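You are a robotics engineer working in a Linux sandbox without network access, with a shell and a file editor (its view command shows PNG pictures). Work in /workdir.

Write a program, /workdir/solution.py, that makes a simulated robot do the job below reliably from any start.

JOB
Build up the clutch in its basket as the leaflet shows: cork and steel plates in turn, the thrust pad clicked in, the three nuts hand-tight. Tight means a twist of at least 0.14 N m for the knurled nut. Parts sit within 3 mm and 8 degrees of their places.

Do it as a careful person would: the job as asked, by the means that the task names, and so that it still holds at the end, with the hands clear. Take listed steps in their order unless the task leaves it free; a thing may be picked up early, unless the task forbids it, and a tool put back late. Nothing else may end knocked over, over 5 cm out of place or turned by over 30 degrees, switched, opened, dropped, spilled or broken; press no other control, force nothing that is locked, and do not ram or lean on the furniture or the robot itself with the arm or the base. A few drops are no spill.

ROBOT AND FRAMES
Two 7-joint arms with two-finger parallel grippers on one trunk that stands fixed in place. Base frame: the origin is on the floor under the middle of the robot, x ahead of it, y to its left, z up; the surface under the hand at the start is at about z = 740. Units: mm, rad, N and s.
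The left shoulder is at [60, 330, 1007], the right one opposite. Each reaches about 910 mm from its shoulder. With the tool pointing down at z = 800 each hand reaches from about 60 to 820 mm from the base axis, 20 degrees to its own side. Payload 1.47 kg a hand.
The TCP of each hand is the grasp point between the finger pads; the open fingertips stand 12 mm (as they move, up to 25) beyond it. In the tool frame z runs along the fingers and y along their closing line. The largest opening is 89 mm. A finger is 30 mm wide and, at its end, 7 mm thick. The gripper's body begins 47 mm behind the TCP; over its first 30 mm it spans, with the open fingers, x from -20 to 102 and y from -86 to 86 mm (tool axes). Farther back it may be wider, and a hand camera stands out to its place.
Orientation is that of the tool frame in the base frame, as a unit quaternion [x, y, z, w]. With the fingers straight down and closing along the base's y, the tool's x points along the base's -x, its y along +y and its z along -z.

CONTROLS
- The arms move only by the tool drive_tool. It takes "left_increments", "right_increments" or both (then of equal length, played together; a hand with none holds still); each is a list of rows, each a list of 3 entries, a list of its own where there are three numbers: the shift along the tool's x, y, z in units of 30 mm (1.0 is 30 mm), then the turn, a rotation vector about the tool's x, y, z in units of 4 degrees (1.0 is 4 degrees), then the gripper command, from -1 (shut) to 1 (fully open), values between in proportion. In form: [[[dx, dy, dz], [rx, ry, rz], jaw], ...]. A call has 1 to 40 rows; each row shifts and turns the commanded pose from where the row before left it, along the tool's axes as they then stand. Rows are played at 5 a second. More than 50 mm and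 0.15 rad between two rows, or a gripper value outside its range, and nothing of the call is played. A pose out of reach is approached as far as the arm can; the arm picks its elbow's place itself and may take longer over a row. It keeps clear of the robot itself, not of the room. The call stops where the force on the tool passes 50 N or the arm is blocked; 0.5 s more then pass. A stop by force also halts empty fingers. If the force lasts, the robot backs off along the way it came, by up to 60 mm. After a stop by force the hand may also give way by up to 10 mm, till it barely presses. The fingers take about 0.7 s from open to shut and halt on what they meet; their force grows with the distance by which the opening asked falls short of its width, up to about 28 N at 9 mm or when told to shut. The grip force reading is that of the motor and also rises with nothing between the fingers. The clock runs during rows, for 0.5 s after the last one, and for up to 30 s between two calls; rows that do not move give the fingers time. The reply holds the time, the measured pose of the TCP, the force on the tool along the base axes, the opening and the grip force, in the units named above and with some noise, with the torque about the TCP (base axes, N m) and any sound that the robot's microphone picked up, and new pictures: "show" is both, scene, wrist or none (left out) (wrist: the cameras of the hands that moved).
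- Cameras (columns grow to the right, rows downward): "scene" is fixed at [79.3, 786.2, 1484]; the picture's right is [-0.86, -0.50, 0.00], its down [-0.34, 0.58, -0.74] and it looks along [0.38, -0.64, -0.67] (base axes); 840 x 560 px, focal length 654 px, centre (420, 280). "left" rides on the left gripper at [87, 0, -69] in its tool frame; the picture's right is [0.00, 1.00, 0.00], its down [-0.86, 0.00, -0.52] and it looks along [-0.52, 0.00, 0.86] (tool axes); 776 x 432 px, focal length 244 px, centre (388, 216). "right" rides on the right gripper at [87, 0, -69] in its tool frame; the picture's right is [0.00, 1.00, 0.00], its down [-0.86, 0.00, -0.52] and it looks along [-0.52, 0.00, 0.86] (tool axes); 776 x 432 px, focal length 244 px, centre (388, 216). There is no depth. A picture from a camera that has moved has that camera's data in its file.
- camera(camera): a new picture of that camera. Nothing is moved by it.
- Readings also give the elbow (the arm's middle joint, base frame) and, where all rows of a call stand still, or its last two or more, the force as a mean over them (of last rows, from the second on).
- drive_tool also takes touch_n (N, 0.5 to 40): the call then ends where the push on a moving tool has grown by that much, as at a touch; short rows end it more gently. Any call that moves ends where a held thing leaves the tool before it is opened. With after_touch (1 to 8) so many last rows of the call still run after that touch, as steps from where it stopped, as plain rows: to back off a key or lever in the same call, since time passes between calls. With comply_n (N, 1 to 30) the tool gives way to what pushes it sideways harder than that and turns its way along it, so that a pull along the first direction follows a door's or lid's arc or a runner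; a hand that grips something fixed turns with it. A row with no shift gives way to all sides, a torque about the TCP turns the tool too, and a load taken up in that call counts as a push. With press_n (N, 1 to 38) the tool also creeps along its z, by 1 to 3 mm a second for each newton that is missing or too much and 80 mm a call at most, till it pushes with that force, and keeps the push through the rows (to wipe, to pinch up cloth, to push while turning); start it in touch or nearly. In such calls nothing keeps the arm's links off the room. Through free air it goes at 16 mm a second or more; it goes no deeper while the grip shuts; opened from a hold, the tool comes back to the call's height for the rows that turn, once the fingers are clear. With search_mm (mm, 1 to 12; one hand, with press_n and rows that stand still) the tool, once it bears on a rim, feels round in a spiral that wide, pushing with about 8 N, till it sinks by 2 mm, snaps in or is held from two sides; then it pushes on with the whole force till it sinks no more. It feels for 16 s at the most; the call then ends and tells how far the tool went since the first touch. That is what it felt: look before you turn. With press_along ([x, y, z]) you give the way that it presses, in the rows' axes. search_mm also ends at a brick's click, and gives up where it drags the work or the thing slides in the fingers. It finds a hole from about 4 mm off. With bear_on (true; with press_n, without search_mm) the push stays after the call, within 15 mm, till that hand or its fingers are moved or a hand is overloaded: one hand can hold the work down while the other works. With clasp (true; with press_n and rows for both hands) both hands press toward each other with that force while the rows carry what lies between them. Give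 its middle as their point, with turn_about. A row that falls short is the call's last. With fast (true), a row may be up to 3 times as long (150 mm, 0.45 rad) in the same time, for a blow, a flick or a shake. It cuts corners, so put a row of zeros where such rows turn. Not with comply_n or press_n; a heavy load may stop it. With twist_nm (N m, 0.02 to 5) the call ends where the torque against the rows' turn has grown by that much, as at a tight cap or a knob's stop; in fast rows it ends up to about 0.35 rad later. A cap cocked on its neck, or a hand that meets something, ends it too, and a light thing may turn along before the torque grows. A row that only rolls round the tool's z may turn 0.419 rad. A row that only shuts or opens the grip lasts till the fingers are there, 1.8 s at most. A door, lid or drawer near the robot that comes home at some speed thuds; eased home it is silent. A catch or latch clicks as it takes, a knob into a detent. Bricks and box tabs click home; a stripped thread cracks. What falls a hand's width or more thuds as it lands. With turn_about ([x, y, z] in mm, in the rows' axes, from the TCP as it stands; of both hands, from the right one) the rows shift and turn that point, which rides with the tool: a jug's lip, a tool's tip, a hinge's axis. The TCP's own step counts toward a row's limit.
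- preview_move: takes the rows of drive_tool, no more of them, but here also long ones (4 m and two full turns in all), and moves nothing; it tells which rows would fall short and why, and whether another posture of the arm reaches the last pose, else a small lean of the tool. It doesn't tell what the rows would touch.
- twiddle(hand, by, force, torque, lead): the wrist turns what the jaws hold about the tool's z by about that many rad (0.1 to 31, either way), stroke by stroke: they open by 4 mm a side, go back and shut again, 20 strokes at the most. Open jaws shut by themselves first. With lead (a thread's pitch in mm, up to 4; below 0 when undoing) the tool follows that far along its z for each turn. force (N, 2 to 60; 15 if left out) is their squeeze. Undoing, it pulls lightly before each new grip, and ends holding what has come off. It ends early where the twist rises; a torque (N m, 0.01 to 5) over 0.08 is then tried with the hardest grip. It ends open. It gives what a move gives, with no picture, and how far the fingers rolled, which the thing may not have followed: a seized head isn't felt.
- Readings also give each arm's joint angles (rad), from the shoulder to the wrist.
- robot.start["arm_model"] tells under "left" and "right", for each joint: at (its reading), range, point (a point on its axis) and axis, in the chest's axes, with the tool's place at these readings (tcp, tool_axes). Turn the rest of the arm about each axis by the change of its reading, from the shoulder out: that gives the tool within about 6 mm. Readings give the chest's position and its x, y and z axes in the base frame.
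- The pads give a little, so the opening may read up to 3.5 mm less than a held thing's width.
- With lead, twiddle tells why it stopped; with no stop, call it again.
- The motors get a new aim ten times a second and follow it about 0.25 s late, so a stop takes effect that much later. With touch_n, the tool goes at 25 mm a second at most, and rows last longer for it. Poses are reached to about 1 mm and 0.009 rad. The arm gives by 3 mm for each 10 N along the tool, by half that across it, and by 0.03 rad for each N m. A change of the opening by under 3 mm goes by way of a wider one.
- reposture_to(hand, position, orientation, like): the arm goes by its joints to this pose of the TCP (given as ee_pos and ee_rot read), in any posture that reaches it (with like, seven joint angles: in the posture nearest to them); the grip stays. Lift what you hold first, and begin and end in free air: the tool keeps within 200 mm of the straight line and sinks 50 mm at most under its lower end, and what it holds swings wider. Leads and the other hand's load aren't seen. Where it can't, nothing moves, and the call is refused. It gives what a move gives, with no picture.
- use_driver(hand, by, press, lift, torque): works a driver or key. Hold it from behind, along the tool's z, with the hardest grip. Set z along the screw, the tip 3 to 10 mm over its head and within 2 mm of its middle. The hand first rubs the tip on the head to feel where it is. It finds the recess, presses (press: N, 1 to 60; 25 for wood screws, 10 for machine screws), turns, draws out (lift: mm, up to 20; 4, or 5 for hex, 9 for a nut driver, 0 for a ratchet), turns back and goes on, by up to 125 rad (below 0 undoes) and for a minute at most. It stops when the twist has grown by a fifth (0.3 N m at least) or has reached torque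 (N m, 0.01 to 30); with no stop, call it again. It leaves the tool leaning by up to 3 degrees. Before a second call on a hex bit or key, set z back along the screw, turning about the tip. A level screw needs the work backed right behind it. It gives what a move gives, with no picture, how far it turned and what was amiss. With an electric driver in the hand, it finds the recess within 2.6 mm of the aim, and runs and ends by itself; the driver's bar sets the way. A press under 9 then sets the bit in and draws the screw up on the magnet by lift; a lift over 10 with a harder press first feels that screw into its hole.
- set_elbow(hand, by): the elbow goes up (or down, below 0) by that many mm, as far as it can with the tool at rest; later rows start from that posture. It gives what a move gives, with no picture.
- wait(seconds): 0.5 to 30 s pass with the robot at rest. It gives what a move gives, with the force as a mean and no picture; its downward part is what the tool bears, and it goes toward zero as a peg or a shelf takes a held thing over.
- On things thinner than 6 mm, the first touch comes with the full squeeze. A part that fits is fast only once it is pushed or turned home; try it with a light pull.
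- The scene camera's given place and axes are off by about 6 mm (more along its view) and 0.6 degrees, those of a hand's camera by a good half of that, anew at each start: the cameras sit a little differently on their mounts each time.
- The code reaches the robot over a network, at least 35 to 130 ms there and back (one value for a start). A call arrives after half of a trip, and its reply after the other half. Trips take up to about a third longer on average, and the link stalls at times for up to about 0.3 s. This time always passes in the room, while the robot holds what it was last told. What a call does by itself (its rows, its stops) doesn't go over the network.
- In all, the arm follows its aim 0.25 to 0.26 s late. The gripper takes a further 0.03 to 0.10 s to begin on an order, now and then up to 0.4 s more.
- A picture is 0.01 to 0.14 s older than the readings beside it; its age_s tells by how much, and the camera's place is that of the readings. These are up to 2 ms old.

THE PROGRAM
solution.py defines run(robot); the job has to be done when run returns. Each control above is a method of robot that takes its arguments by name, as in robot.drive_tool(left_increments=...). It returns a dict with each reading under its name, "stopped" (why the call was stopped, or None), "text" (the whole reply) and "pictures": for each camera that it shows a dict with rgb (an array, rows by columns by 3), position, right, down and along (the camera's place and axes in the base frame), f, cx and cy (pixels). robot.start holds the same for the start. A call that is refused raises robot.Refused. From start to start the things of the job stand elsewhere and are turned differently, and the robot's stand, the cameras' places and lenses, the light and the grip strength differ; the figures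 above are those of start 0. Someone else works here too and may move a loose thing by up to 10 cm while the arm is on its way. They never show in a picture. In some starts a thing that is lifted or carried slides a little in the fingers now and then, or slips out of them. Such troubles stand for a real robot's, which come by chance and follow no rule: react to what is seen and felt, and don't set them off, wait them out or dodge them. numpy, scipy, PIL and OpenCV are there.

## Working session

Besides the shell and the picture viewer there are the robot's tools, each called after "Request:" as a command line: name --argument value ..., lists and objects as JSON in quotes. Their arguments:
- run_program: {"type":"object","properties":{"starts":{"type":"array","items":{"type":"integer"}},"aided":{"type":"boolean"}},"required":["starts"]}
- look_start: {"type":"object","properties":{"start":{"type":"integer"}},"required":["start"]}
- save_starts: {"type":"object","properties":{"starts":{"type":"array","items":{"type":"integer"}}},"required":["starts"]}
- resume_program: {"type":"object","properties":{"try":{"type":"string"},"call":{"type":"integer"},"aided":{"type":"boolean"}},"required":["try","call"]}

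Start 0 reads:
t: 0.0
left_ee_pos: [435.1, 157.9, 1034.0]
left_ee_rot: [0.0, 1.0, 0.0, 0.0]
left_wrist_force: [-0.8, -0.8, -0.4]
left_ft_torque: [0.01, 0.02, -0.01]
left_gripper_width: 88.9
left_grip_force: 0.0
left_joint angles: [0.696, -0.23, -0.239, 2.084, -0.056, 1.283, -2.662]
left_elbow: [58.8, 353.1, 1307.1]
right_ee_pos: [403.8, -226.1, 1064.7]
right_ee_rot: [0.0, 1.0, 0.0, 0.0]
right_wrist_force: [-0.7, 0.3, 0.3]
right_ft_torque: [0.0, 0.02, 0.04]
right_gripper_width: 88.8
right_grip_force: 0.1
right_joint angles: [1.347, -0.639, -0.771, 2.136, -0.431, 1.503, -2.426]
right_elbow: [66.1, -475.6, 1264.7]
chest position: [-0.1, -0.0, 1006.9]
chest axes: [[1.0, 0.0004, 0.0], [-0.0004, 1.0, 0.0], [0.0, 0.0, 1.0]]
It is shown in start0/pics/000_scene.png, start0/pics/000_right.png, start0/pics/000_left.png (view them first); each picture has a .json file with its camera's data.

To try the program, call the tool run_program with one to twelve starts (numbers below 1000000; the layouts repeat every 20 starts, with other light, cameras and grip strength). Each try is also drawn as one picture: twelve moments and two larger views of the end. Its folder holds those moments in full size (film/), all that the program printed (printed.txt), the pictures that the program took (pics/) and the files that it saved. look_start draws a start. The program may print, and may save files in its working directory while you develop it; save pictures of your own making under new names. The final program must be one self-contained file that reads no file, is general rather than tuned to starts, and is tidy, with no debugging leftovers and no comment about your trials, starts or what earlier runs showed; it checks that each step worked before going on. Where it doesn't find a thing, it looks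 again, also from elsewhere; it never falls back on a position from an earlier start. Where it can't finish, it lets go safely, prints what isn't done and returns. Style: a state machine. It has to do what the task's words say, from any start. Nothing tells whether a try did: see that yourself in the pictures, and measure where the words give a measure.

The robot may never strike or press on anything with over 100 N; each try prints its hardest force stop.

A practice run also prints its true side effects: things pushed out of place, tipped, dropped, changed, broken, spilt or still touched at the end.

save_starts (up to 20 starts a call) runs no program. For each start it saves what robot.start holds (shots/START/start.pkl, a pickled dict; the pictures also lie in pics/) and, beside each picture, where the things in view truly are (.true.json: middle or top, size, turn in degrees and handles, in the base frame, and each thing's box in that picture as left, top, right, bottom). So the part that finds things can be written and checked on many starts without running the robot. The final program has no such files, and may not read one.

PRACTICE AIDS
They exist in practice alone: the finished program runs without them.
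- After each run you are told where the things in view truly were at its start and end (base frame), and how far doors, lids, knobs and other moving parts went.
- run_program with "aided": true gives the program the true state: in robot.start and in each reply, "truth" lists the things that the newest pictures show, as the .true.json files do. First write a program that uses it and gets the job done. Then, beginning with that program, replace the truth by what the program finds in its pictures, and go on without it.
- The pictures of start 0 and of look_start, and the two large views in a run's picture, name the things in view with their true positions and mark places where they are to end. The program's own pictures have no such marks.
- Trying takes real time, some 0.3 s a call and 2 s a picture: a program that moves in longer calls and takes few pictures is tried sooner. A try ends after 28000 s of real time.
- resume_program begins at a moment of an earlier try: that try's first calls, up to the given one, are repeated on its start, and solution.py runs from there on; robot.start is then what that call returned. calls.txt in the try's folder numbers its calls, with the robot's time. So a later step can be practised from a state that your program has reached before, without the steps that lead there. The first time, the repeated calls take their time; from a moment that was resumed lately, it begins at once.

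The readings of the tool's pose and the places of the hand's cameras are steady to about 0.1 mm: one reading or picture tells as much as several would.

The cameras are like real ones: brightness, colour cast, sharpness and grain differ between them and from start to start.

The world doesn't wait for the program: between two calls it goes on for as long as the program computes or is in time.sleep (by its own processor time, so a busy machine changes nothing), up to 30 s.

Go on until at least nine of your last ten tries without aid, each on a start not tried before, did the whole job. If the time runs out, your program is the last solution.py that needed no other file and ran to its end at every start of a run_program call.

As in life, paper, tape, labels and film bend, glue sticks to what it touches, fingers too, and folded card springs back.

```bash
cd /workdir; ls -laR . | head -50; cat start0/pics/*.json; nproc; free -g; python3 -c "import cv2, scipy, numpy; print(cv2.__version__, scipy.__version__, numpy.__version__)"
```

```text
.:
total 16
drwxr-xr-x  4 agent agent 4096 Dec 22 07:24 .
drwxr-xr-x 22 root  root  4096 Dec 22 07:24 ..
drwxr-xr-x  2 agent agent 4096 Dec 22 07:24 pics
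drwxr-xr-x  3 agent agent 4096 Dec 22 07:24 start0

./pics:
total 8
drwxr-xr-x 2 agent agent 4096 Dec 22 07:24 .
drwxr-xr-x 4 agent agent 4096 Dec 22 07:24 ..

./start0:
total 12
drwxr-xr-x 3 agent agent 4096 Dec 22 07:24 .
drwxr-xr-x 4 agent agent 4096 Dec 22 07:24 ..
drwxr-xr-x 2 agent agent 4096 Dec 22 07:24 pics

./start0/pics:
total 1536
drwxr-xr-x 2 agent agent   4096 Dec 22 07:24 .
drwxr-xr-x 3 agent agent   4096 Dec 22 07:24 ..
-rw-r--r-- 1 agent agent    191 Jan  1  1970 000_left.json
-rw-r--r-- 1 agent agent 452138 Jan  1  1970 000_left.png
-rw-r--r-- 1 agent agent    196 Jan  1  1970 000_right.json
-rw-r--r-- 1 agent agent 435182 Jan  1  1970 000_right.png
-rw-r--r-- 1 agent agent    196 Jan  1  1970 000_scene.json
-rw-r--r-- 1 agent agent 657484 Jan  1  1970 000_scene.png
{"position": [347.8, 157.6, 1103.9], "right": [-0.0007, 1.0, -0.0013], "down": [0.856, 0.0013, 0.517], "along": [0.517, -0.0008, -0.856], "f": 243.7, "cx": 388.0, "cy": 216.0, "age_s": 0.032}{"position": [317.3, -225.7, 1133.6], "right": [-0.0011, 1.0, -0.0015], "down": [0.8557, 0.0017, 0.5175], "along": [0.5175, -0.0007, -0.8557], "f": 243.7, "cx": 388.0, "cy": 216.0, "age_s": 0.024}{"position": [79.3, 786.2, 1484.0], "right": [-0.8632, -0.5049, 0.0], "down": [-0.3373, 0.5767, -0.7441], "along": [0.3757, -0.6423, -0.6681], "f": 653.8, "cx": 420.0, "cy": 280.0, "age_s": 0.023}2
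               total        used        free      shared  buff/cache   available
Mem:               3           0           3           0           0           3
Swap:              0           0           0
4.12.0 1.16.1 2.3.5
```

View /workdir/start0/pics/000_scene.png

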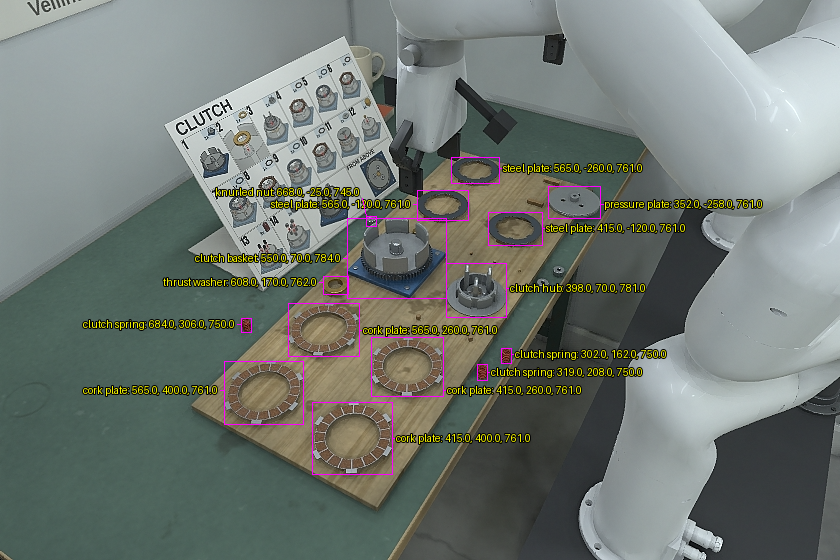

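View /workdir/start0/pics/000_right.png

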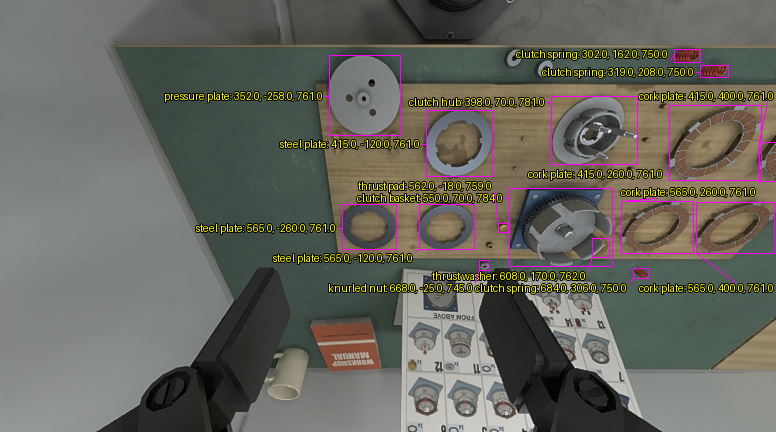

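View /workdir/start0/pics/000_left.png

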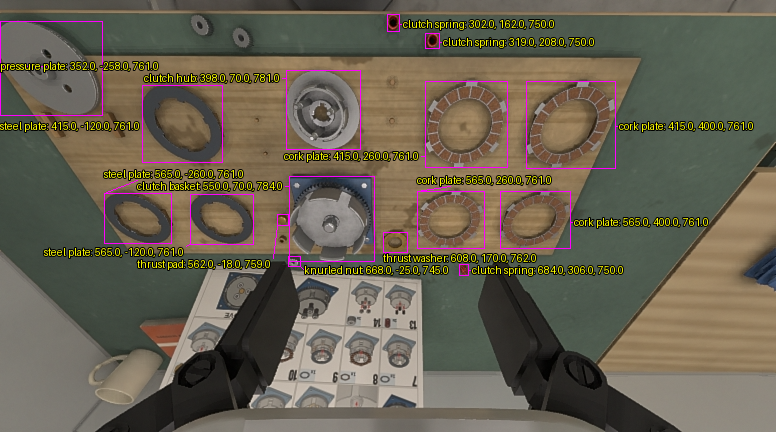

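Request:
save_starts --starts '[0,1,2,3,4,5,6,7,8,9,10,11,12,13,14,15,16,17,18,19]'

```text
shots/0: start.pkl, pics/000_scene.true.json, pics/000_right.true.json, pics/000_left.true.json
shots/1: start.pkl, pics/000_scene.true.json, pics/000_right.true.json, pics/000_left.true.json
shots/2: start.pkl, pics/000_scene.true.json, pics/000_right.true.json, pics/000_left.true.json
shots/3: start.pkl, pics/000_scene.true.json, pics/000_right.true.json, pics/000_left.true.json
shots/4: start.pkl, pics/000_scene.true.json, pics/000_right.true.json, pics/000_left.true.json
shots/5: start.pkl, pics/000_scene.true.json, pics/000_right.true.json, pics/000_left.true.json
shots/6: start.pkl, pics/000_scene.true.json, pics/000_right.true.json, pics/000_left.true.json
shots/7: start.pkl, pics/000_scene.true.json, pics/000_right.true.json, pics/000_left.true.json
shots/8: start.pkl, pics/000_scene.true.json, pics/000_right.true.json, pics/000_left.true.json
shots/9: start.pkl, pics/000_scene.true.json, pics/000_right.true.json, pics/000_left.true.json
shots/10: start.pkl, pics/000_scene.true.json, pics/000_right.true.json, pics/000_left.true.json
shots/11: start.pkl, pics/000_scene.true.json, pics/000_right.true.json, pics/000_left.true.json
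shots/12: start.pkl, pics/000_scene.true.json, pics/000_right.true.json, pics/000_left.true.json
shots/13: start.pkl, pics/000_scene.true.json, pics/000_right.true.json, pics/000_left.true.json
shots/14: start.pkl, pics/000_scene.true.json, pics/000_right.true.json, pics/000_left.true.json
shots/15: start.pkl, pics/000_scene.true.json, pics/000_right.true.json, pics/000_left.true.json
shots/16: start.pkl, pics/000_scene.true.json, pics/000_right.true.json, pics/000_left.true.json
shots/17: start.pkl, pics/000_scene.true.json, pics/000_right.true.json, pics/000_left.true.json
shots/18: start.pkl, pics/000_scene.true.json, pics/000_right.true.json, pics/000_left.true.json
shots/19: start.pkl, pics/000_scene.true.json, pics/000_right.true.json, pics/000_left.true.json
```

Request:
look_start --start 1

```text
t: 0.0
left_ee_pos: [341.7, 191.3, 1112.9]
left_ee_rot: [0.0, 1.0, 0.0, 0.0]
left_wrist_force: [-0.3, -0.5, 0.1]
left_ft_torque: [-0.02, 0.01, -0.01]
left_gripper_width: 88.8
left_grip_force: 0.1
left_joint angles: [1.075, -0.609, -0.415, 2.112, -0.232, 1.599, -2.419]
left_elbow: [17.1, 453.4, 1272.1]
right_ee_pos: [381.0, -90.7, 1083.3]
right_ee_rot: [0.0, 1.0, 0.0, 0.0]
right_wrist_force: [0.1, 0.4, 0.6]
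right_ft_torque: [0.0, 0.0, 0.01]
right_gripper_width: 89.0
right_grip_force: 0.1
right_joint angles: [0.803, -0.267, -0.138, 1.983, -0.037, 1.424, -2.466]
right_elbow: [44.0, -357.4, 1302.9]
chest position: [-0.0, -0.1, 1007.0]
chest axes: [[1.0, 0.0, 0.0], [0.0, 1.0, 0.0], [0.0, 0.0, 1.0]]
pictures: runs/002_start1/pics/000_scene.png, runs/002_start1/pics/000_right.png, runs/002_start1/pics/000_left.png
```

```bash
cd /workdir; ls -R shots/0 runs; cat shots/0/pics/000_left.true.json; echo; cat shots/0/pics/000_scene.true.json | head -c 1500
```

```text
runs:
002_start1

runs/002_start1:
pics

runs/002_start1/pics:
000_left.json
000_left.png
000_right.json
000_right.png
000_scene.json
000_scene.png

shots/0:
pics
start.pkl

shots/0/pics:
000_left.json
000_left.png
000_left.true.json
000_right.json
000_right.png
000_right.true.json
000_scene.json
000_scene.png
000_scene.true.json
{"time_s": 0.0, "things": [{"name": "clutch basket", "centre": [550.0, 70.0, 784.0], "size": [124.0, 124.0, 64.0], "yaw": -90.0, "tilt": 0, "foot_top_z": [752.0, 816.0], "box": [289, 176, 374, 261]}, {"name": "thrust washer", "centre": [608.0, 170.0, 762.0], "size": [42.0, 42.0, 4.0], "yaw": -90.0, "tilt": 0, "foot_top_z": [760.0, 764.0], "box": [383, 232, 407, 252]}, {"name": "clutch hub", "centre": [398.0, 70.0, 781.0], "size": [98.0, 98.0, 58.0], "yaw": -70.0, "tilt": 0, "foot_top_z": [752.0, 810.0], "box": [286, 70, 360, 149]}, {"name": "cork plate", "centre": [415.0, 260.0, 761.0], "size": [111.0, 103.0, 3.0], "yaw": -60.0, "tilt": 0, "foot_top_z": [760.0, 763.0], "box": [425, 81, 507, 167]}, {"name": "steel plate", "centre": [415.0, -120.0, 761.0], "size": [98.0, 98.0, 2.0], "yaw": -78.0, "tilt": 0, "foot_top_z": [760.0, 762.0], "box": [142, 85, 222, 162]}, {"name": "cork plate", "centre":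 [565.0, 260.0, 761.0], "size": [111.0, 103.0, 3.0], "yaw": -63.0, "tilt": 0, "foot_top_z": [760.0, 763.0], "box": [417, 191, 484, 248]}, {"name": "steel plate", "centre": [565.0, -120.0, 761.0], "size": [98.0, 98.0, 2.0], "yaw": -107.0, "tilt": 0, "foot_top_z": [760.0, 762.0], "box": [190, 194, 253, 244]}, {"name": "cork plate", "centre": [415.0, 400.0, 761.0], "size": [111.0, 103.0, 3.0], "yaw": -57.0, "tilt": 0, "foot_top_z": [760.0, 763.0], "box": [526, 81, 615, 168]}, {"name": "steel plate", "centre": [565.0, -260.0, 761.0], "size": [98.0, 98.0, 2.0], "yaw": -40.0, "tilt": 0, "foot_top_z": [760.0, 762.0], "box": [104, 193, 171, 243]}, {"name": "cork plate", "centre": [565.0, 400.0, 761.0], "size": [111.0, 103.0, 3.0], "yaw": -61.0, "tilt": 0, "foot_top_z": [760.0, 763.0], "box": [500, 191, 570, 248]}, {"name": "pressure plate", "centre": [352.0, -258.0, 761.0], "size": [98.0, 98.0, 18.0], "yaw": 90.0, "tilt": 0, "foot_top_z": [752.0, 770.0], "box": [0, 21, 102, 115]}, {"name": "clutch spring", "centre": [319.0, 208.0, 750.0], "size": [14.0, 14.0, 20.0], "yaw": 61.0, "tilt": 0, "foot_top_z": [740.0, 760.0], "box": [425, 33, 439, 48]}, {"name": "clutch spring", "centre": [302.0, 162.0, 750.0], "size": [14.0, 14.0, 20.0], "yaw": 92.0, "tilt": 0, "foot_top_z": [740.0, 760.0], "box": [387, 14, 399, 31]}, {"name": "clutch spring", "centre": [684.0, 306.0, 750.0], "size": [14.0, 14.0, 20.0], "yaw": -84.0, "tilt": 0, "foot_top_z": [740.0, 760.0], "box": [459, 264, 468, 275]}, {"name": "thrust pad", "centre": [562.0, -18.0, 759.0], "size": [16.0, 16.0, 15.0], "yaw": -122.0, "tilt": 0, "foot_top_z": [752.0, 767.0], "box": [277, 214, 288, 225]}, {"name": "knurled nut", "centre": [668.0, -25.0, 745.0], "size": [19.0, 19.0, 11.0], "yaw": 133.0, "tilt": 180, "foot_top_z": [740.0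, 751.0], "box": [288, 256, 300, 266]}]}
{"time_s": 0.0, "things": [{"name": "clutch basket", "centre": [550.0, 70.0, 784.0], "size": [124.0, 124.0, 64.0], "yaw": -90.0, "tilt": 0, "foot_top_z": [752.0, 816.0], "box": [347, 218, 446, 298]}, {"name": "thrust washer", "centre": [608.0, 170.0, 762.0], "size": [42.0, 42.0, 4.0], "yaw": -90.0, "tilt": 0, "foot_top_z": [760.0, 764.0], "box": [323, 276, 348, 294]}, {"name": "clutch hub", "centre": [398.0, 70.0, 781.0], "size": [98.0, 98.0, 58.0], "yaw": -70.0, "tilt": 0, "foot_top_z": [752.0, 810.0], "box": [446, 263, 506, 317]}, {"name": "cork plate", "centre": [415.0, 260.0, 761.0], "size": [111.0, 103.0, 3.0], "yaw": -60.0, "tilt": 0, "foot_top_z": [760.0, 763.0], "box": [371, 337, 443, 396]}, {"name": "steel plate", "centre": [415.0, -120.0, 761.0], "size": [98.0, 98.0, 2.0], "yaw": -78.0, "tilt": 0, "foot_top_z": [760.0, 762.0], "box": [488, 212, 542, 245]}, {"name": "cork plate", "centre": [565.0, 260.0, 761.0], "size": [111.0, 103.0, 3.0], "yaw": -63.0, "tilt": 0, "foot_top_z": [760.0, 763.0], "box": [288, 303, 359, 356]}, {"name": "steel plate", "centre": [565.0, -120.0, 761.0], "size": [98.0, 98.0, 2.0], "yaw": -107.0, "tilt": 0, "foot_top_z": [760.0, 762.0], "box": [417, 190, 468, 220]}, {"name": "cork plate", "centre": [415.0, 400.0, 761.0], "size": [111.0, 103.0, 3.0], "yaw": -57.0, "tilt": 0, "foot_top_z": [760.0, 763.0], "box": [312, 402, 392, 474]}, {"name": "steel plate", "centre": [565.0, -260.0, 761.0], "size": [98.0, 98.0, 2.0], "yaw": -40.0, "tilt": 0, 
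```

View /workdir/runs/002_start1/pics/000_scene.png

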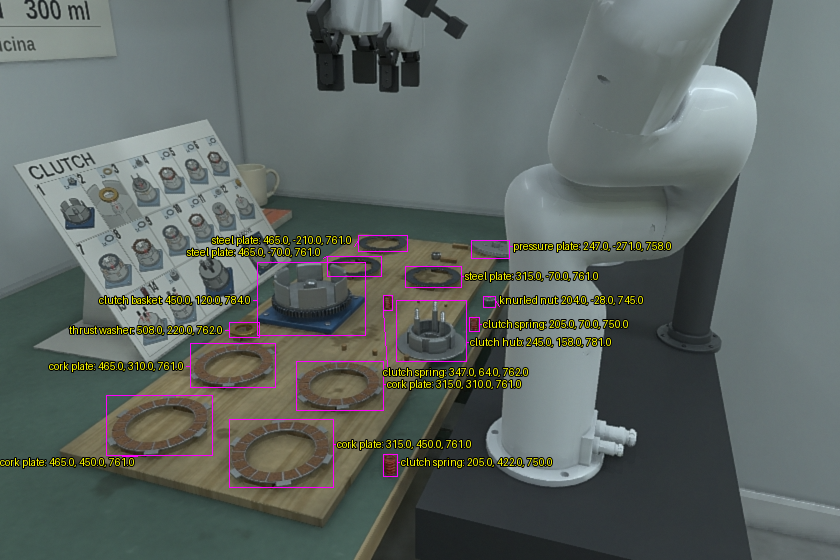

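```bash
cd /workdir; cat > tab.py <<'E'
import json,pickle,glob
for s in range(20):
    things={}
    for c in ['scene','left','right']:
        d=json.load(open(f'shots/{s}/pics/000_{c}.true.json'))
        for t in d['things']:
            things[(t['name'],tuple(t['centre']))]=t
    st=pickle.load(open(f'shots/{s}/start.pkl','rb'))
    print('==',s,st['left_ee_pos'],st['right_ee_pos'],st['pictures']['scene']['position'], st['pictures']['left']['f'])
    b=[t for t in things.values() if t['name']=='clutch basket'][0]
    for k in sorted(things):
        t=things[k]
        ex={a:v for a,v in t.items() if a not in('name','centre','size','yaw','tilt','foot_top_z','box')}
        print('   ',t['name'],t['centre'],'rel',[t['centre'][i]-b['centre'][i] for i in range(2)],t['size'],t['yaw'],t['tilt'],t['foot_top_z'],ex or '')
E
python3 tab.py > tab.txt; head -120 tab.txt; python3 -c "
import pickle
st=pickle.load(open('shots/0/start.pkl','rb'))
for k,v in st.items():
    if k!='pictures': print(k,v)
print(st['pictures']['left'].keys())
"
```

```text
== 0 [435.1, 157.9, 1034.0] [403.8, -226.1, 1064.7] [  79.3  786.2 1484. ] 243.7
    clutch basket [550.0, 70.0, 784.0] rel [0.0, 0.0] [124.0, 124.0, 64.0] -90.0 0 [752.0, 816.0] 
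    clutch hub [398.0, 70.0, 781.0] rel [-152.0, 0.0] [98.0, 98.0, 58.0] -70.0 0 [752.0, 810.0] 
    clutch spring [302.0, 162.0, 750.0] rel [-248.0, 92.0] [14.0, 14.0, 20.0] 92.0 0 [740.0, 760.0] 
    clutch spring [319.0, 208.0, 750.0] rel [-231.0, 138.0] [14.0, 14.0, 20.0] 61.0 0 [740.0, 760.0] 
    clutch spring [684.0, 306.0, 750.0] rel [134.0, 236.0] [14.0, 14.0, 20.0] -84.0 0 [740.0, 760.0] 
    cork plate [415.0, 260.0, 761.0] rel [-135.0, 190.0] [111.0, 103.0, 3.0] -60.0 0 [760.0, 763.0] 
    cork plate [415.0, 400.0, 761.0] rel [-135.0, 330.0] [111.0, 103.0, 3.0] -57.0 0 [760.0, 763.0] 
    cork plate [565.0, 260.0, 761.0] rel [15.0, 190.0] [111.0, 103.0, 3.0] -63.0 0 [760.0, 763.0] 
    cork plate [565.0, 400.0, 761.0] rel [15.0, 330.0] [111.0, 103.0, 3.0] -61.0 0 [760.0, 763.0] 
    knurled nut [668.0, -25.0, 745.0] rel [118.0, -95.0] [19.0, 19.0, 11.0] 133.0 180 [740.0, 751.0] 
    pressure plate [352.0, -258.0, 761.0] rel [-198.0, -328.0] [98.0, 98.0, 18.0] 90.0 0 [752.0, 770.0] 
    steel plate [415.0, -120.0, 761.0] rel [-135.0, -190.0] [98.0, 98.0, 2.0] -78.0 0 [760.0, 762.0] 
    steel plate [565.0, -260.0, 761.0] rel [15.0, -330.0] [98.0, 98.0, 2.0] -40.0 0 [760.0, 762.0] 
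    steel plate [565.0, -120.0, 761.0] rel [15.0, -190.0] [98.0, 98.0, 2.0] -107.0 0 [760.0, 762.0] 
    thrust pad [562.0, -18.0, 759.0] rel [12.0, -88.0] [16.0, 16.0, 15.0] -122.0 0 [752.0, 767.0] 
    thrust washer [608.0, 170.0, 762.0] rel [58.0, 100.0] [42.0, 42.0, 4.0] -90.0 0 [760.0, 764.0] 
== 1 [341.7, 191.3, 1112.9] [381.0, -90.7, 1083.3] [   1.7  926.4 1177.9] 243.7
    clutch basket [450.0, 120.0, 784.0] rel [0.0, 0.0] [124.0, 124.0, 64.0] -90.0 0 [752.0, 816.0] 
    clutch hub [245.0, 158.0, 781.0] rel [-205.0, 38.0] [98.0, 98.0, 58.0] -26.0 0 [752.0, 810.0] 
    clutch spring [205.0, 70.0, 750.0] rel [-245.0, -50.0] [14.0, 14.0, 20.0] 149.0 0 [740.0, 760.0] 
    clutch spring [205.0, 422.0, 750.0] rel [-245.0, 302.0] [14.0, 14.0, 20.0] 179.0 0 [740.0, 760.0] 
    clutch spring [347.0, 64.0, 762.0] rel [-103.0, -56.0] [14.0, 14.0, 20.0] 53.0 0 [752.0, 772.0] 
    cork plate [315.0, 310.0, 761.0] rel [-135.0, 190.0] [111.0, 103.0, 3.0] -60.0 0 [760.0, 763.0] 
    cork plate [315.0, 450.0, 761.0] rel [-135.0, 330.0] [111.0, 103.0, 3.0] -57.0 0 [760.0, 763.0] 
    cork plate [465.0, 310.0, 761.0] rel [15.0, 190.0] [111.0, 103.0, 3.0] -63.0 0 [760.0, 763.0] 
    cork plate [465.0, 450.0, 761.0] rel [15.0, 330.0] [111.0, 103.0, 3.0] -61.0 0 [760.0, 763.0] 
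    knurled nut [204.0, -28.0, 745.0] rel [-246.0, -148.0] [19.0, 19.0, 11.0] 141.0 0 [740.0, 751.0] 
    pressure plate [247.0, -271.0, 758.0] rel [-203.0, -391.0] [98.0, 98.0, 18.0] 69.0 10 [738.0, 777.0] 
    steel plate [315.0, -70.0, 761.0] rel [-135.0, -190.0] [98.0, 98.0, 2.0] -78.0 0 [760.0, 762.0] 
    steel plate [465.0, -210.0, 761.0] rel [15.0, -330.0] [98.0, 98.0, 2.0] -40.0 0 [760.0, 762.0] 
    steel plate [465.0, -70.0, 761.0] rel [15.0, -190.0] [98.0, 98.0, 2.0] -107.0 0 [760.0, 762.0] 
    thrust pad [574.0, 15.0, 747.0] rel [124.0, -105.0] [16.0, 16.0, 15.0] -129.0 180 [740.0, 755.0] 
    thrust washer [508.0, 220.0, 762.0] rel [58.0, 100.0] [42.0, 42.0, 4.0] -90.0 0 [760.0, 764.0] 
== 2 [391.4, 246.9, 1110.8] [447.1, -119.1, 1005.2] [ 177.6   14.6 1804.5] 243.7
    clutch basket [550.0, 170.0, 784.0] rel [0.0, 0.0] [124.0, 124.0, 64.0] -90.0 0 [752.0, 816.0] 
    clutch hub [355.0, 159.0, 781.0] rel [-195.0, -11.0] [98.0, 98.0, 58.0] 13.0 0 [752.0, 810.0] 
    clutch spring [309.0, 5.0, 750.0] rel [-241.0, -165.0] [14.0, 14.0, 20.0] 136.0 0 [740.0, 760.0] 
    clutch spring [310.0, 46.0, 747.0] rel [-240.0, -124.0] [14.0, 14.0, 20.0] -89.0 90 [737.0, 757.0] 
    clutch spring [439.0, 132.0, 762.0] rel [-111.0, -38.0] [14.0, 14.0, 20.0] -32.0 0 [752.0, 772.0] 
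    cork plate [415.0, 360.0, 761.0] rel [-135.0, 190.0] [111.0, 103.0, 3.0] -60.0 0 [760.0, 763.0] 
    cork plate [415.0, 500.0, 761.0] rel [-135.0, 330.0] [111.0, 103.0, 3.0] -57.0 0 [760.0, 763.0] 
    cork plate [565.0, 360.0, 761.0] rel [15.0, 190.0] [111.0, 103.0, 3.0] -63.0 0 [760.0, 763.0] 
    cork plate [565.0, 500.0, 761.0] rel [15.0, 330.0] [111.0, 103.0, 3.0] -61.0 0 [760.0, 763.0] 
    knurled nut [312.0, -129.0, 745.0] rel [-238.0, -299.0] [19.0, 19.0, 11.0] 44.0 0 [740.0, 751.0] 
    pressure plate [415.0, -202.0, 764.0] rel [-135.0, -372.0] [98.0, 98.0, 18.0] 0.0 0 [755.0, 773.0] 
    steel plate [415.0, -20.0, 761.0] rel [-135.0, -190.0] [98.0, 98.0, 2.0] -78.0 0 [760.0, 762.0] 
    steel plate [565.0, -160.0, 761.0] rel [15.0, -330.0] [98.0, 98.0, 2.0] -40.0 0 [760.0, 762.0] 
    steel plate [565.0, -20.0, 761.0] rel [15.0, -190.0] [98.0, 98.0, 2.0] -107.0 0 [760.0, 762.0] 
    thrust pad [656.0, 248.0, 747.0] rel [106.0, 78.0] [16.0, 16.0, 15.0] 60.0 0 [740.0, 755.0] 
    thrust washer [608.0, 270.0, 762.0] rel [58.0, 100.0] [42.0, 42.0, 4.0] -90.0 0 [760.0, 764.0] 
== 3 [351.5, 172.8, 1100.3] [430.7, -169.5, 1067.0] [-148.4 -395.9 1623.6] 243.7
    clutch basket [500.0, 70.0, 784.0] rel [0.0, 0.0] [124.0, 124.0, 64.0] -90.0 0 [752.0, 816.0] 
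    clutch hub [293.0, 61.0, 781.0] rel [-207.0, -9.0] [98.0, 98.0, 58.0] -108.0 0 [752.0, 810.0] 
    clutch spring [248.0, -59.0, 750.0] rel [-252.0, -129.0] [14.0, 14.0, 20.0] -81.0 0 [740.0, 760.0] 
    clutch spring [269.0, 412.0, 750.0] rel [-231.0, 342.0] [14.0, 14.0, 20.0] 115.0 0 [740.0, 760.0] 
    clutch spring [393.0, 47.0, 762.0] rel [-107.0, -23.0] [14.0, 14.0, 20.0] 113.0 0 [752.0, 772.0] 
    cork plate [365.0, 260.0, 761.0] rel [-135.0, 190.0] [111.0, 103.0, 3.0] -60.0 0 [760.0, 763.0] 
    cork plate [365.0, 400.0, 761.0] rel [-135.0, 330.0] [111.0, 103.0, 3.0] -57.0 0 [760.0, 763.0] 
    cork plate [515.0, 260.0, 761.0] rel [15.0, 190.0] [111.0, 103.0, 3.0] -63.0 0 [760.0, 763.0] 
    cork plate [515.0, 400.0, 761.0] rel [15.0, 330.0] [111.0, 103.0, 3.0] -61.0 0 [760.0, 763.0] 
    knurled nut [272.0, -327.0, 745.0] rel [-228.0, -397.0] [19.0, 19.0, 11.0] 136.0 0 [740.0, 751.0] 
    pressure plate [365.0, -260.0, 769.0] rel [-135.0, -330.0] [98.0, 98.0, 18.0] -75.0 0 [760.0, 778.0] 
    steel plate [365.0, -120.0, 761.0] rel [-135.0, -190.0] [98.0, 98.0, 2.0] -78.0 0 [760.0, 762.0] 
    steel plate [515.0, -260.0, 761.0] rel [15.0, -330.0] [98.0, 98.0, 2.0] -40.0 0 [760.0, 762.0] 
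    steel plate [515.0, -120.0, 761.0] rel [15.0, -190.0] [98.0, 98.0, 2.0] -107.0 0 [760.0, 762.0] 
    thrust pad [395.0, 80.0, 759.0] rel [-105.0, 10.0] [16.0, 16.0, 15.0] 159.0 0 [752.0, 767.0] 
    thrust washer [558.0, 170.0, 762.0] rel [58.0, 100.0] [42.0, 42.0, 4.0] -90.0 0 [760.0, 764.0] 
== 4 [428.3, 255.1, 1027.2] [382.8, -82.7, 1107.3] [  18.6   66.5 1799.9] 243.7
    clutch basket [550.0, 170.0, 784.0] rel [0.0, 0.0] [124.0, 124.0, 64.0] -90.0 0 [752.0, 816.0] 
    clutch hub [398.0, 170.0, 781.0] rel [-152.0, 0.0] [98.0, 98.0, 58.0] -70.0 0 [752.0, 810.0] 
    clutch spring [308.0, 36.0, 750.0] rel [-242.0, -134.0] [14.0, 14.0, 20.0] 15.0 0 [740.0, 760.0] 
    clutch spring [308.0, 142.0, 750.0] rel [-242.0, -28.0] [14.0, 14.0, 20.0] -163.0 0 [740.0, 760.0] 
    clutch spring [313.0, 409.0, 750.0] rel [-237.0, 239.0] [14.0, 14.0, 20.0] -25.0 0 [740.0, 760.0] 
    cork plate [415.0, 360.0, 761.0] rel [-135.0, 190.0] [111.0, 103.0, 3.0] -60.0 0 [760.0, 763.0] 
    cork plate [415.0, 500.0, 761.0] rel [-135.0, 330.0] [111.0, 103.0, 3.0] -57.0 0 [760.0, 763.0] 
    cork plate [565.0, 360.0, 761.0] rel [15.0, 190.0] [111.0, 103.0, 3.0] -63.0 0 [760.0, 763.0] 
    cork plate [565.0, 500.0, 761.0] rel [15.0, 330.0] [111.0, 103.0, 3.0] -61.0 0 [760.0, 763.0] 
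    knurled nut [663.0, 100.0, 745.0] rel [113.0, -70.0] [19.0, 19.0, 11.0] -103.0 180 [740.0, 751.0] 
    pressure plate [423.0, -200.0, 764.0] rel [-127.0, -370.0] [98.0, 98.0, 18.0] -3.0 0 [755.0, 773.0] 
    steel plate [415.0, -20.0, 761.0] rel [-135.0, -190.0] [98.0, 98.0, 2.0] -78.0 0 [760.0, 762.0] 
    steel plate [565.0, -160.0, 761.0] rel [15.0, -330.0] [98.0, 98.0, 2.0] -40.0 0 [760.0, 762.0] 
    steel plate [565.0, -20.0, 761.0] rel [15.0, -190.0] [98.0, 98.0, 2.0] -107.0 0 [760.0, 762.0] 
    thrust pad [654.0, 22.0, 747.0] rel [104.0, -148.0] [16.0, 16.0, 15.0] 17.0 0 [740.0, 755.0] 
    thrust washer [608.0, 270.0, 762.0] rel [58.0, 100.0] [42.0, 42.0, 4.0] -90.0 0 [760.0, 764.0] 
== 5 [447.0, 119.3, 1020.5] [344.0, -187.4, 1108.7] [ 194.7  732.9 1550.5] 243.7
    clutch basket [550.0, 70.0, 784.0] rel [0.0, 0.0] [124.0, 124.0, 64.0] -90.0 0 [752.0, 816.0] 
    clutch hub [398.0, 70.0, 781.0] rel [-152.0, 0.0] [98.0, 98.0, 58.0] -70.0 0 [752.0, 810.0] 
    clutch spring [305.0, 187.0, 750.0] rel [-245.0, 117.0] [14.0, 14.0, 20.0] 117.0 0 [740.0, 760.0] 
    clutch spring [307.0, 304.0, 750.0] rel [-243.0, 234.0] [14.0, 14.0, 20.0] -134.0 0 [740.0, 760.0] 
    clutch spring [576.0, -27.0, 762.0] rel [26.0, -97.0] [14.0, 14.0, 20.0] 156.0 0 [752.0, 772.0] 
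    cork plate [415.0, 260.0, 761.0] rel [-135.0, 190.0] [111.0, 103.0, 3.0] -60.0 0 [760.0, 763.0] 
    cork plate [415.0, 400.0, 761.0] rel [-135.0, 330.0] [111.0, 103.0, 3.0] -57.0 0 [760.0, 763.0] 
    cork plate [565.0, 260.0, 761.0] rel [15.0, 190.0] [111.0, 103.0, 3.0] -63.0 0 [760.0, 763.0] 
    cork plate [565.0, 400.0, 761.0] rel [15.0, 330.0] [111.0, 103.0, 3.0] -61.0 0 [760.0, 763.0] 
    knurled nut [393.0, -37.0, 757.0] rel [-157.0, -107.0] [19.0, 19.0, 11.0] 72.0 0 [752.0, 763.0] 
    pressure plate [415.0, -260.0, 769.0] rel [-135.0, -330.0] [98.0, 98.0, 18.0] -75.0 0 [760.0, 778.0] 
    steel plate [415.0, -120.0, 761.0] rel [-135.0, -190.0] [98.0, 98.0, 2.0] -78.0 0 [760.0, 762.0] 
    steel plate [565.0, -260.0, 761.0] rel [15.0, -330.0] [98.0, 98.0, 2.0] -40.0 0 [760.0, 762.0] 
    steel plate [565.0, -120.0, 761.0] rel [15.0, -190.0] [98.0, 98.0, 2.0] -107.0 0 [760.0, 762.0] 
    thrust pad [641.0, 17.0, 759.0] rel [91.0, -53.0] [16.0, 16.0, 15.0] -83.0 0 [752.0, 767.0] 
    thrust washer [608.0, 170.0, 762.0] rel [58.0, 100.0] [42.0, 42.0, 4.0] -90.0 0 [760.0, 764.0] 
== 6 [406.9, 220.6, 1066.5] [451.0, -103.3, 1016.2] [  93.2  913.4 1416.9] 243.7
    clutch basket [500.0, 120.0, 784.0] rel [0.0, 0.0] [124.0, 124.0, 64.0] -90.0 0 [752.0, 816.0] 
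    clutch hub [348.0, 120.0, 781.0] rel [-152.0, 0.0] [98.0, 98.0, 58.0] -70.0 0 [752.0, 810.0] 
    clutch spring [256.0, 232.0, 750.0] rel [-244.0, 112.0] [14.0, 14.0, 20.0] -98.0 0 [740.0, 760.0] 
    clutch spring [436.0, 14.0, 762.0] rel [-64.0, -106.0] [14.0, 14.0, 20.0] -14.0 0 [752.0, 772.0] 
    clutch spring [458.0, 210.0, 762.0] rel [-42.0, 90.0] [14.0, 14.0, 20.0] 177.0 0 [752.0, 772.0] 
    cork plate [365.0, 310.0, 761.0] rel [-135.0, 190.0] [111.0, 103.0, 3.0] -60.0 0 [760.0, 763.0] 
    cork plate [365.0, 450.0, 761.0] rel [-135.0, 330.0] [111.0, 103.0, 3.0] -57.0 0 [760.0, 763.0] 
    cork plate [515.0, 310.0, 761.0] rel [15.0, 190.0] [111.0, 103.0, 3.0] -63.0 0 [760.0, 763.0] 
    cork plate [515.0, 450.0, 761.0] rel [15.0, 330.0] [111.0, 103.0, 3.0] -61.0 0 [760.0, 763.0] 
    knurled nut [254.0, 54.0, 745.0] rel [-246.0, -66.0] [19.0, 19.0, 11.0] -45.0 0 [740.0, 751.0] 
    pressure plate [365.0, -210.0, 769.0] rel [-135.0, -330.0] [98.0, 98.0, 18.0] -75.0 0 [760.0, 778.0] 
    steel plate [365.0, -70.0, 761.0] rel [-135.0, -190.0] [98.0, 98.0, 2.0] -78.0 0 [760.0, 762.0] 
    steel plate [515.0, -210.0, 761.0] rel [15.0, -330.0] [98.0, 98.0, 2.0] -40.0 0 [760.0, 762.0] 
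    steel plate [515.0, -70.0, 761.0] rel [15.0, -190.0] [98.0, 98.0, 2.0] -107.0 0 [760.0, 762.0] 
    thrust pad [608.0, 52.0, 747.0] rel [108.0, -68.0] [16.0, 16.0, 15.0] -172.0 0 [740.0, 755.0] 
    thrust washer [558.0, 220.0, 762.0] rel [58.0, 100.0] [42.0, 42.0, 4.0] -90.0 0 [760.0, 764.0] 
== 7 [382.6, 83.4, 1090.9] [342.8, -189.2, 1110.8] [ -30.6  713.7 1450.6] 243.7
stopped None
text t: 0.0
left_ee_pos: [435.1, 157.9, 1034.0]
left_ee_rot: [0.0, 1.0, 0.0, 0.0]
left_wrist_force: [-0.8, -0.8, -0.4]
left_ft_torque: [0.01, 0.02, -0.01]
left_gripper_width: 88.9
left_grip_force: 0.0
left_joint angles: [0.696, -0.23, -0.239, 2.084, -0.056, 1.283, -2.662]
left_elbow: [58.8, 353.1, 1307.1]
right_ee_pos: [403.8, -226.1, 1064.7]
right_ee_rot: [0.0, 1.0, 0.0, 0.0]
right_wrist_force: [-0.7, 0.3, 0.3]
right_ft_torque: [0.0, 0.02, 0.04]
right_gripper_width: 88.8
right_grip_force: 0.1
right_joint angles: [1.347, -0.639, -0.771, 2.136, -0.431, 1.503, -2.426]
right_elbow: [66.1, -475.6, 1264.7]
chest position: [-0.1, -0.0, 1006.9]
chest axes: [[1.0, 0.0004, 0.0], [-0.0004, 1.0, 0.0], [0.0, 0.0, 1.0]]
t 0.0
left_ee_pos [435.1, 157.9, 1034.0]
left_ee_rot [0.0, 1.0, 0.0, 0.0]
left_wrist_force [-0.8, -0.8, -0.4]
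left_ft_torque [0.01, 0.02, -0.01]
left_gripper_width 88.9
left_grip_force 0.0
left_joint angles [0.696, -0.23, -0.239, 2.084, -0.056, 1.283, -2.662]
left_elbow [58.8, 353.1, 1307.1]
right_ee_pos [403.8, -226.1, 1064.7]
right_ee_rot [0.0, 1.0, 0.0, 0.0]
right_wrist_force [-0.7, 0.3, 0.3]
right_ft_torque [0.0, 0.02, 0.04]
right_gripper_width 88.8
right_grip_force 0.1
right_joint angles [1.347, -0.639, -0.771, 2.136, -0.431, 1.503, -2.426]
right_elbow [66.1, -475.6, 1264.7]
chest position [-0.1, -0.0, 1006.9]
chest axes [[1.0, 0.0004, 0.0], [-0.0004, 1.0, 0.0], [0.0, 0.0, 1.0]]
arm_model {'left': {'at': [0.69569, -0.23056, -0.23859, 2.08305, -0.05637, 1.28299, -2.66198], 'range': [[-3.05433, 3.05433], [-2.02458, 2.05949], [-3.05433, 3.05433], [-0.05236, 3.15905], [-3.05433, 3.05433], [-1.65806, 3.10669], [-3.05433, 3.05433]], 'point': [[60.0, 330.0, 0.0], [60.0, 330.0, 0.0], [8.6, 372.9, 285.2], [54.7, 350.6, 296.9], [367.6, 192.9, 273.9], [367.6, 192.9, 273.9], [435.0, 157.8, 176.9]], 'axis': [[0.0, 0.0, -1.0], [0.6409, 0.7676, 0.0], [0.1754, -0.1464, -0.9735], [0.4462, 0.8933, -0.054], [-0.8509, 0.4422, 0.2837], [0.4612, 0.8873, 0.0001], [-0.0001, 0.0, 1.0]], 'slides': [False, False, False, False, False, False, False], 'tcp': [435.1, 157.8, 27.1], 'tool_axes': [[-1.0, -0.0004, -0.0001], [-0.0004, 1.0, 0.0], [0.0001, 0.0, -1.0]]}, 'right': {'at': [1.34687, -0.63949, -0.77091, 2.13576, -0.43057, 1.50238, -2.42583], 'range': [[-3.05433, 3.05433], [-2.02458, 2.05949], [-3.05433, 3.05433], [-0.05236, 3.15905], [-3.05433, 3.05433], [-1.65806, 3.10669], [-3.05433, 3.05433]], 'point': [[60.0, -330.0, 0.0], [60.0, -330.0, 0.0], [21.2, -500.5, 235.1], [63.5, -479.2, 257.6], [346.2, -276.1, 304.6], [346.2, -276.1, 304.6], [403.6, -226.3, 207.6]], 'axis': [[0.0, 0.0, 1.0], [-0.975,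 0.2221, 0.0], [-0.1326, -0.5819, 0.8024], [-0.5751, 0.7045, 0.4158], [0.7528, 0.6547, -0.068], [-0.6563, 0.7545, -0.0006], [0.0006, -0.0002, -1.0]], 'slides': [False, False, False, False, False, False, False], 'tcp': [403.7, -226.3, 57.8], 'tool_axes': [[-1.0, -0.0001, -0.0006], [-0.0001, 1.0, -0.0002], [0.0006, -0.0002, -1.0]]}}
dict_keys(['position', 'right', 'down', 'along', 'f', 'cx', 'cy', 'age_s', 'rgb'])
```

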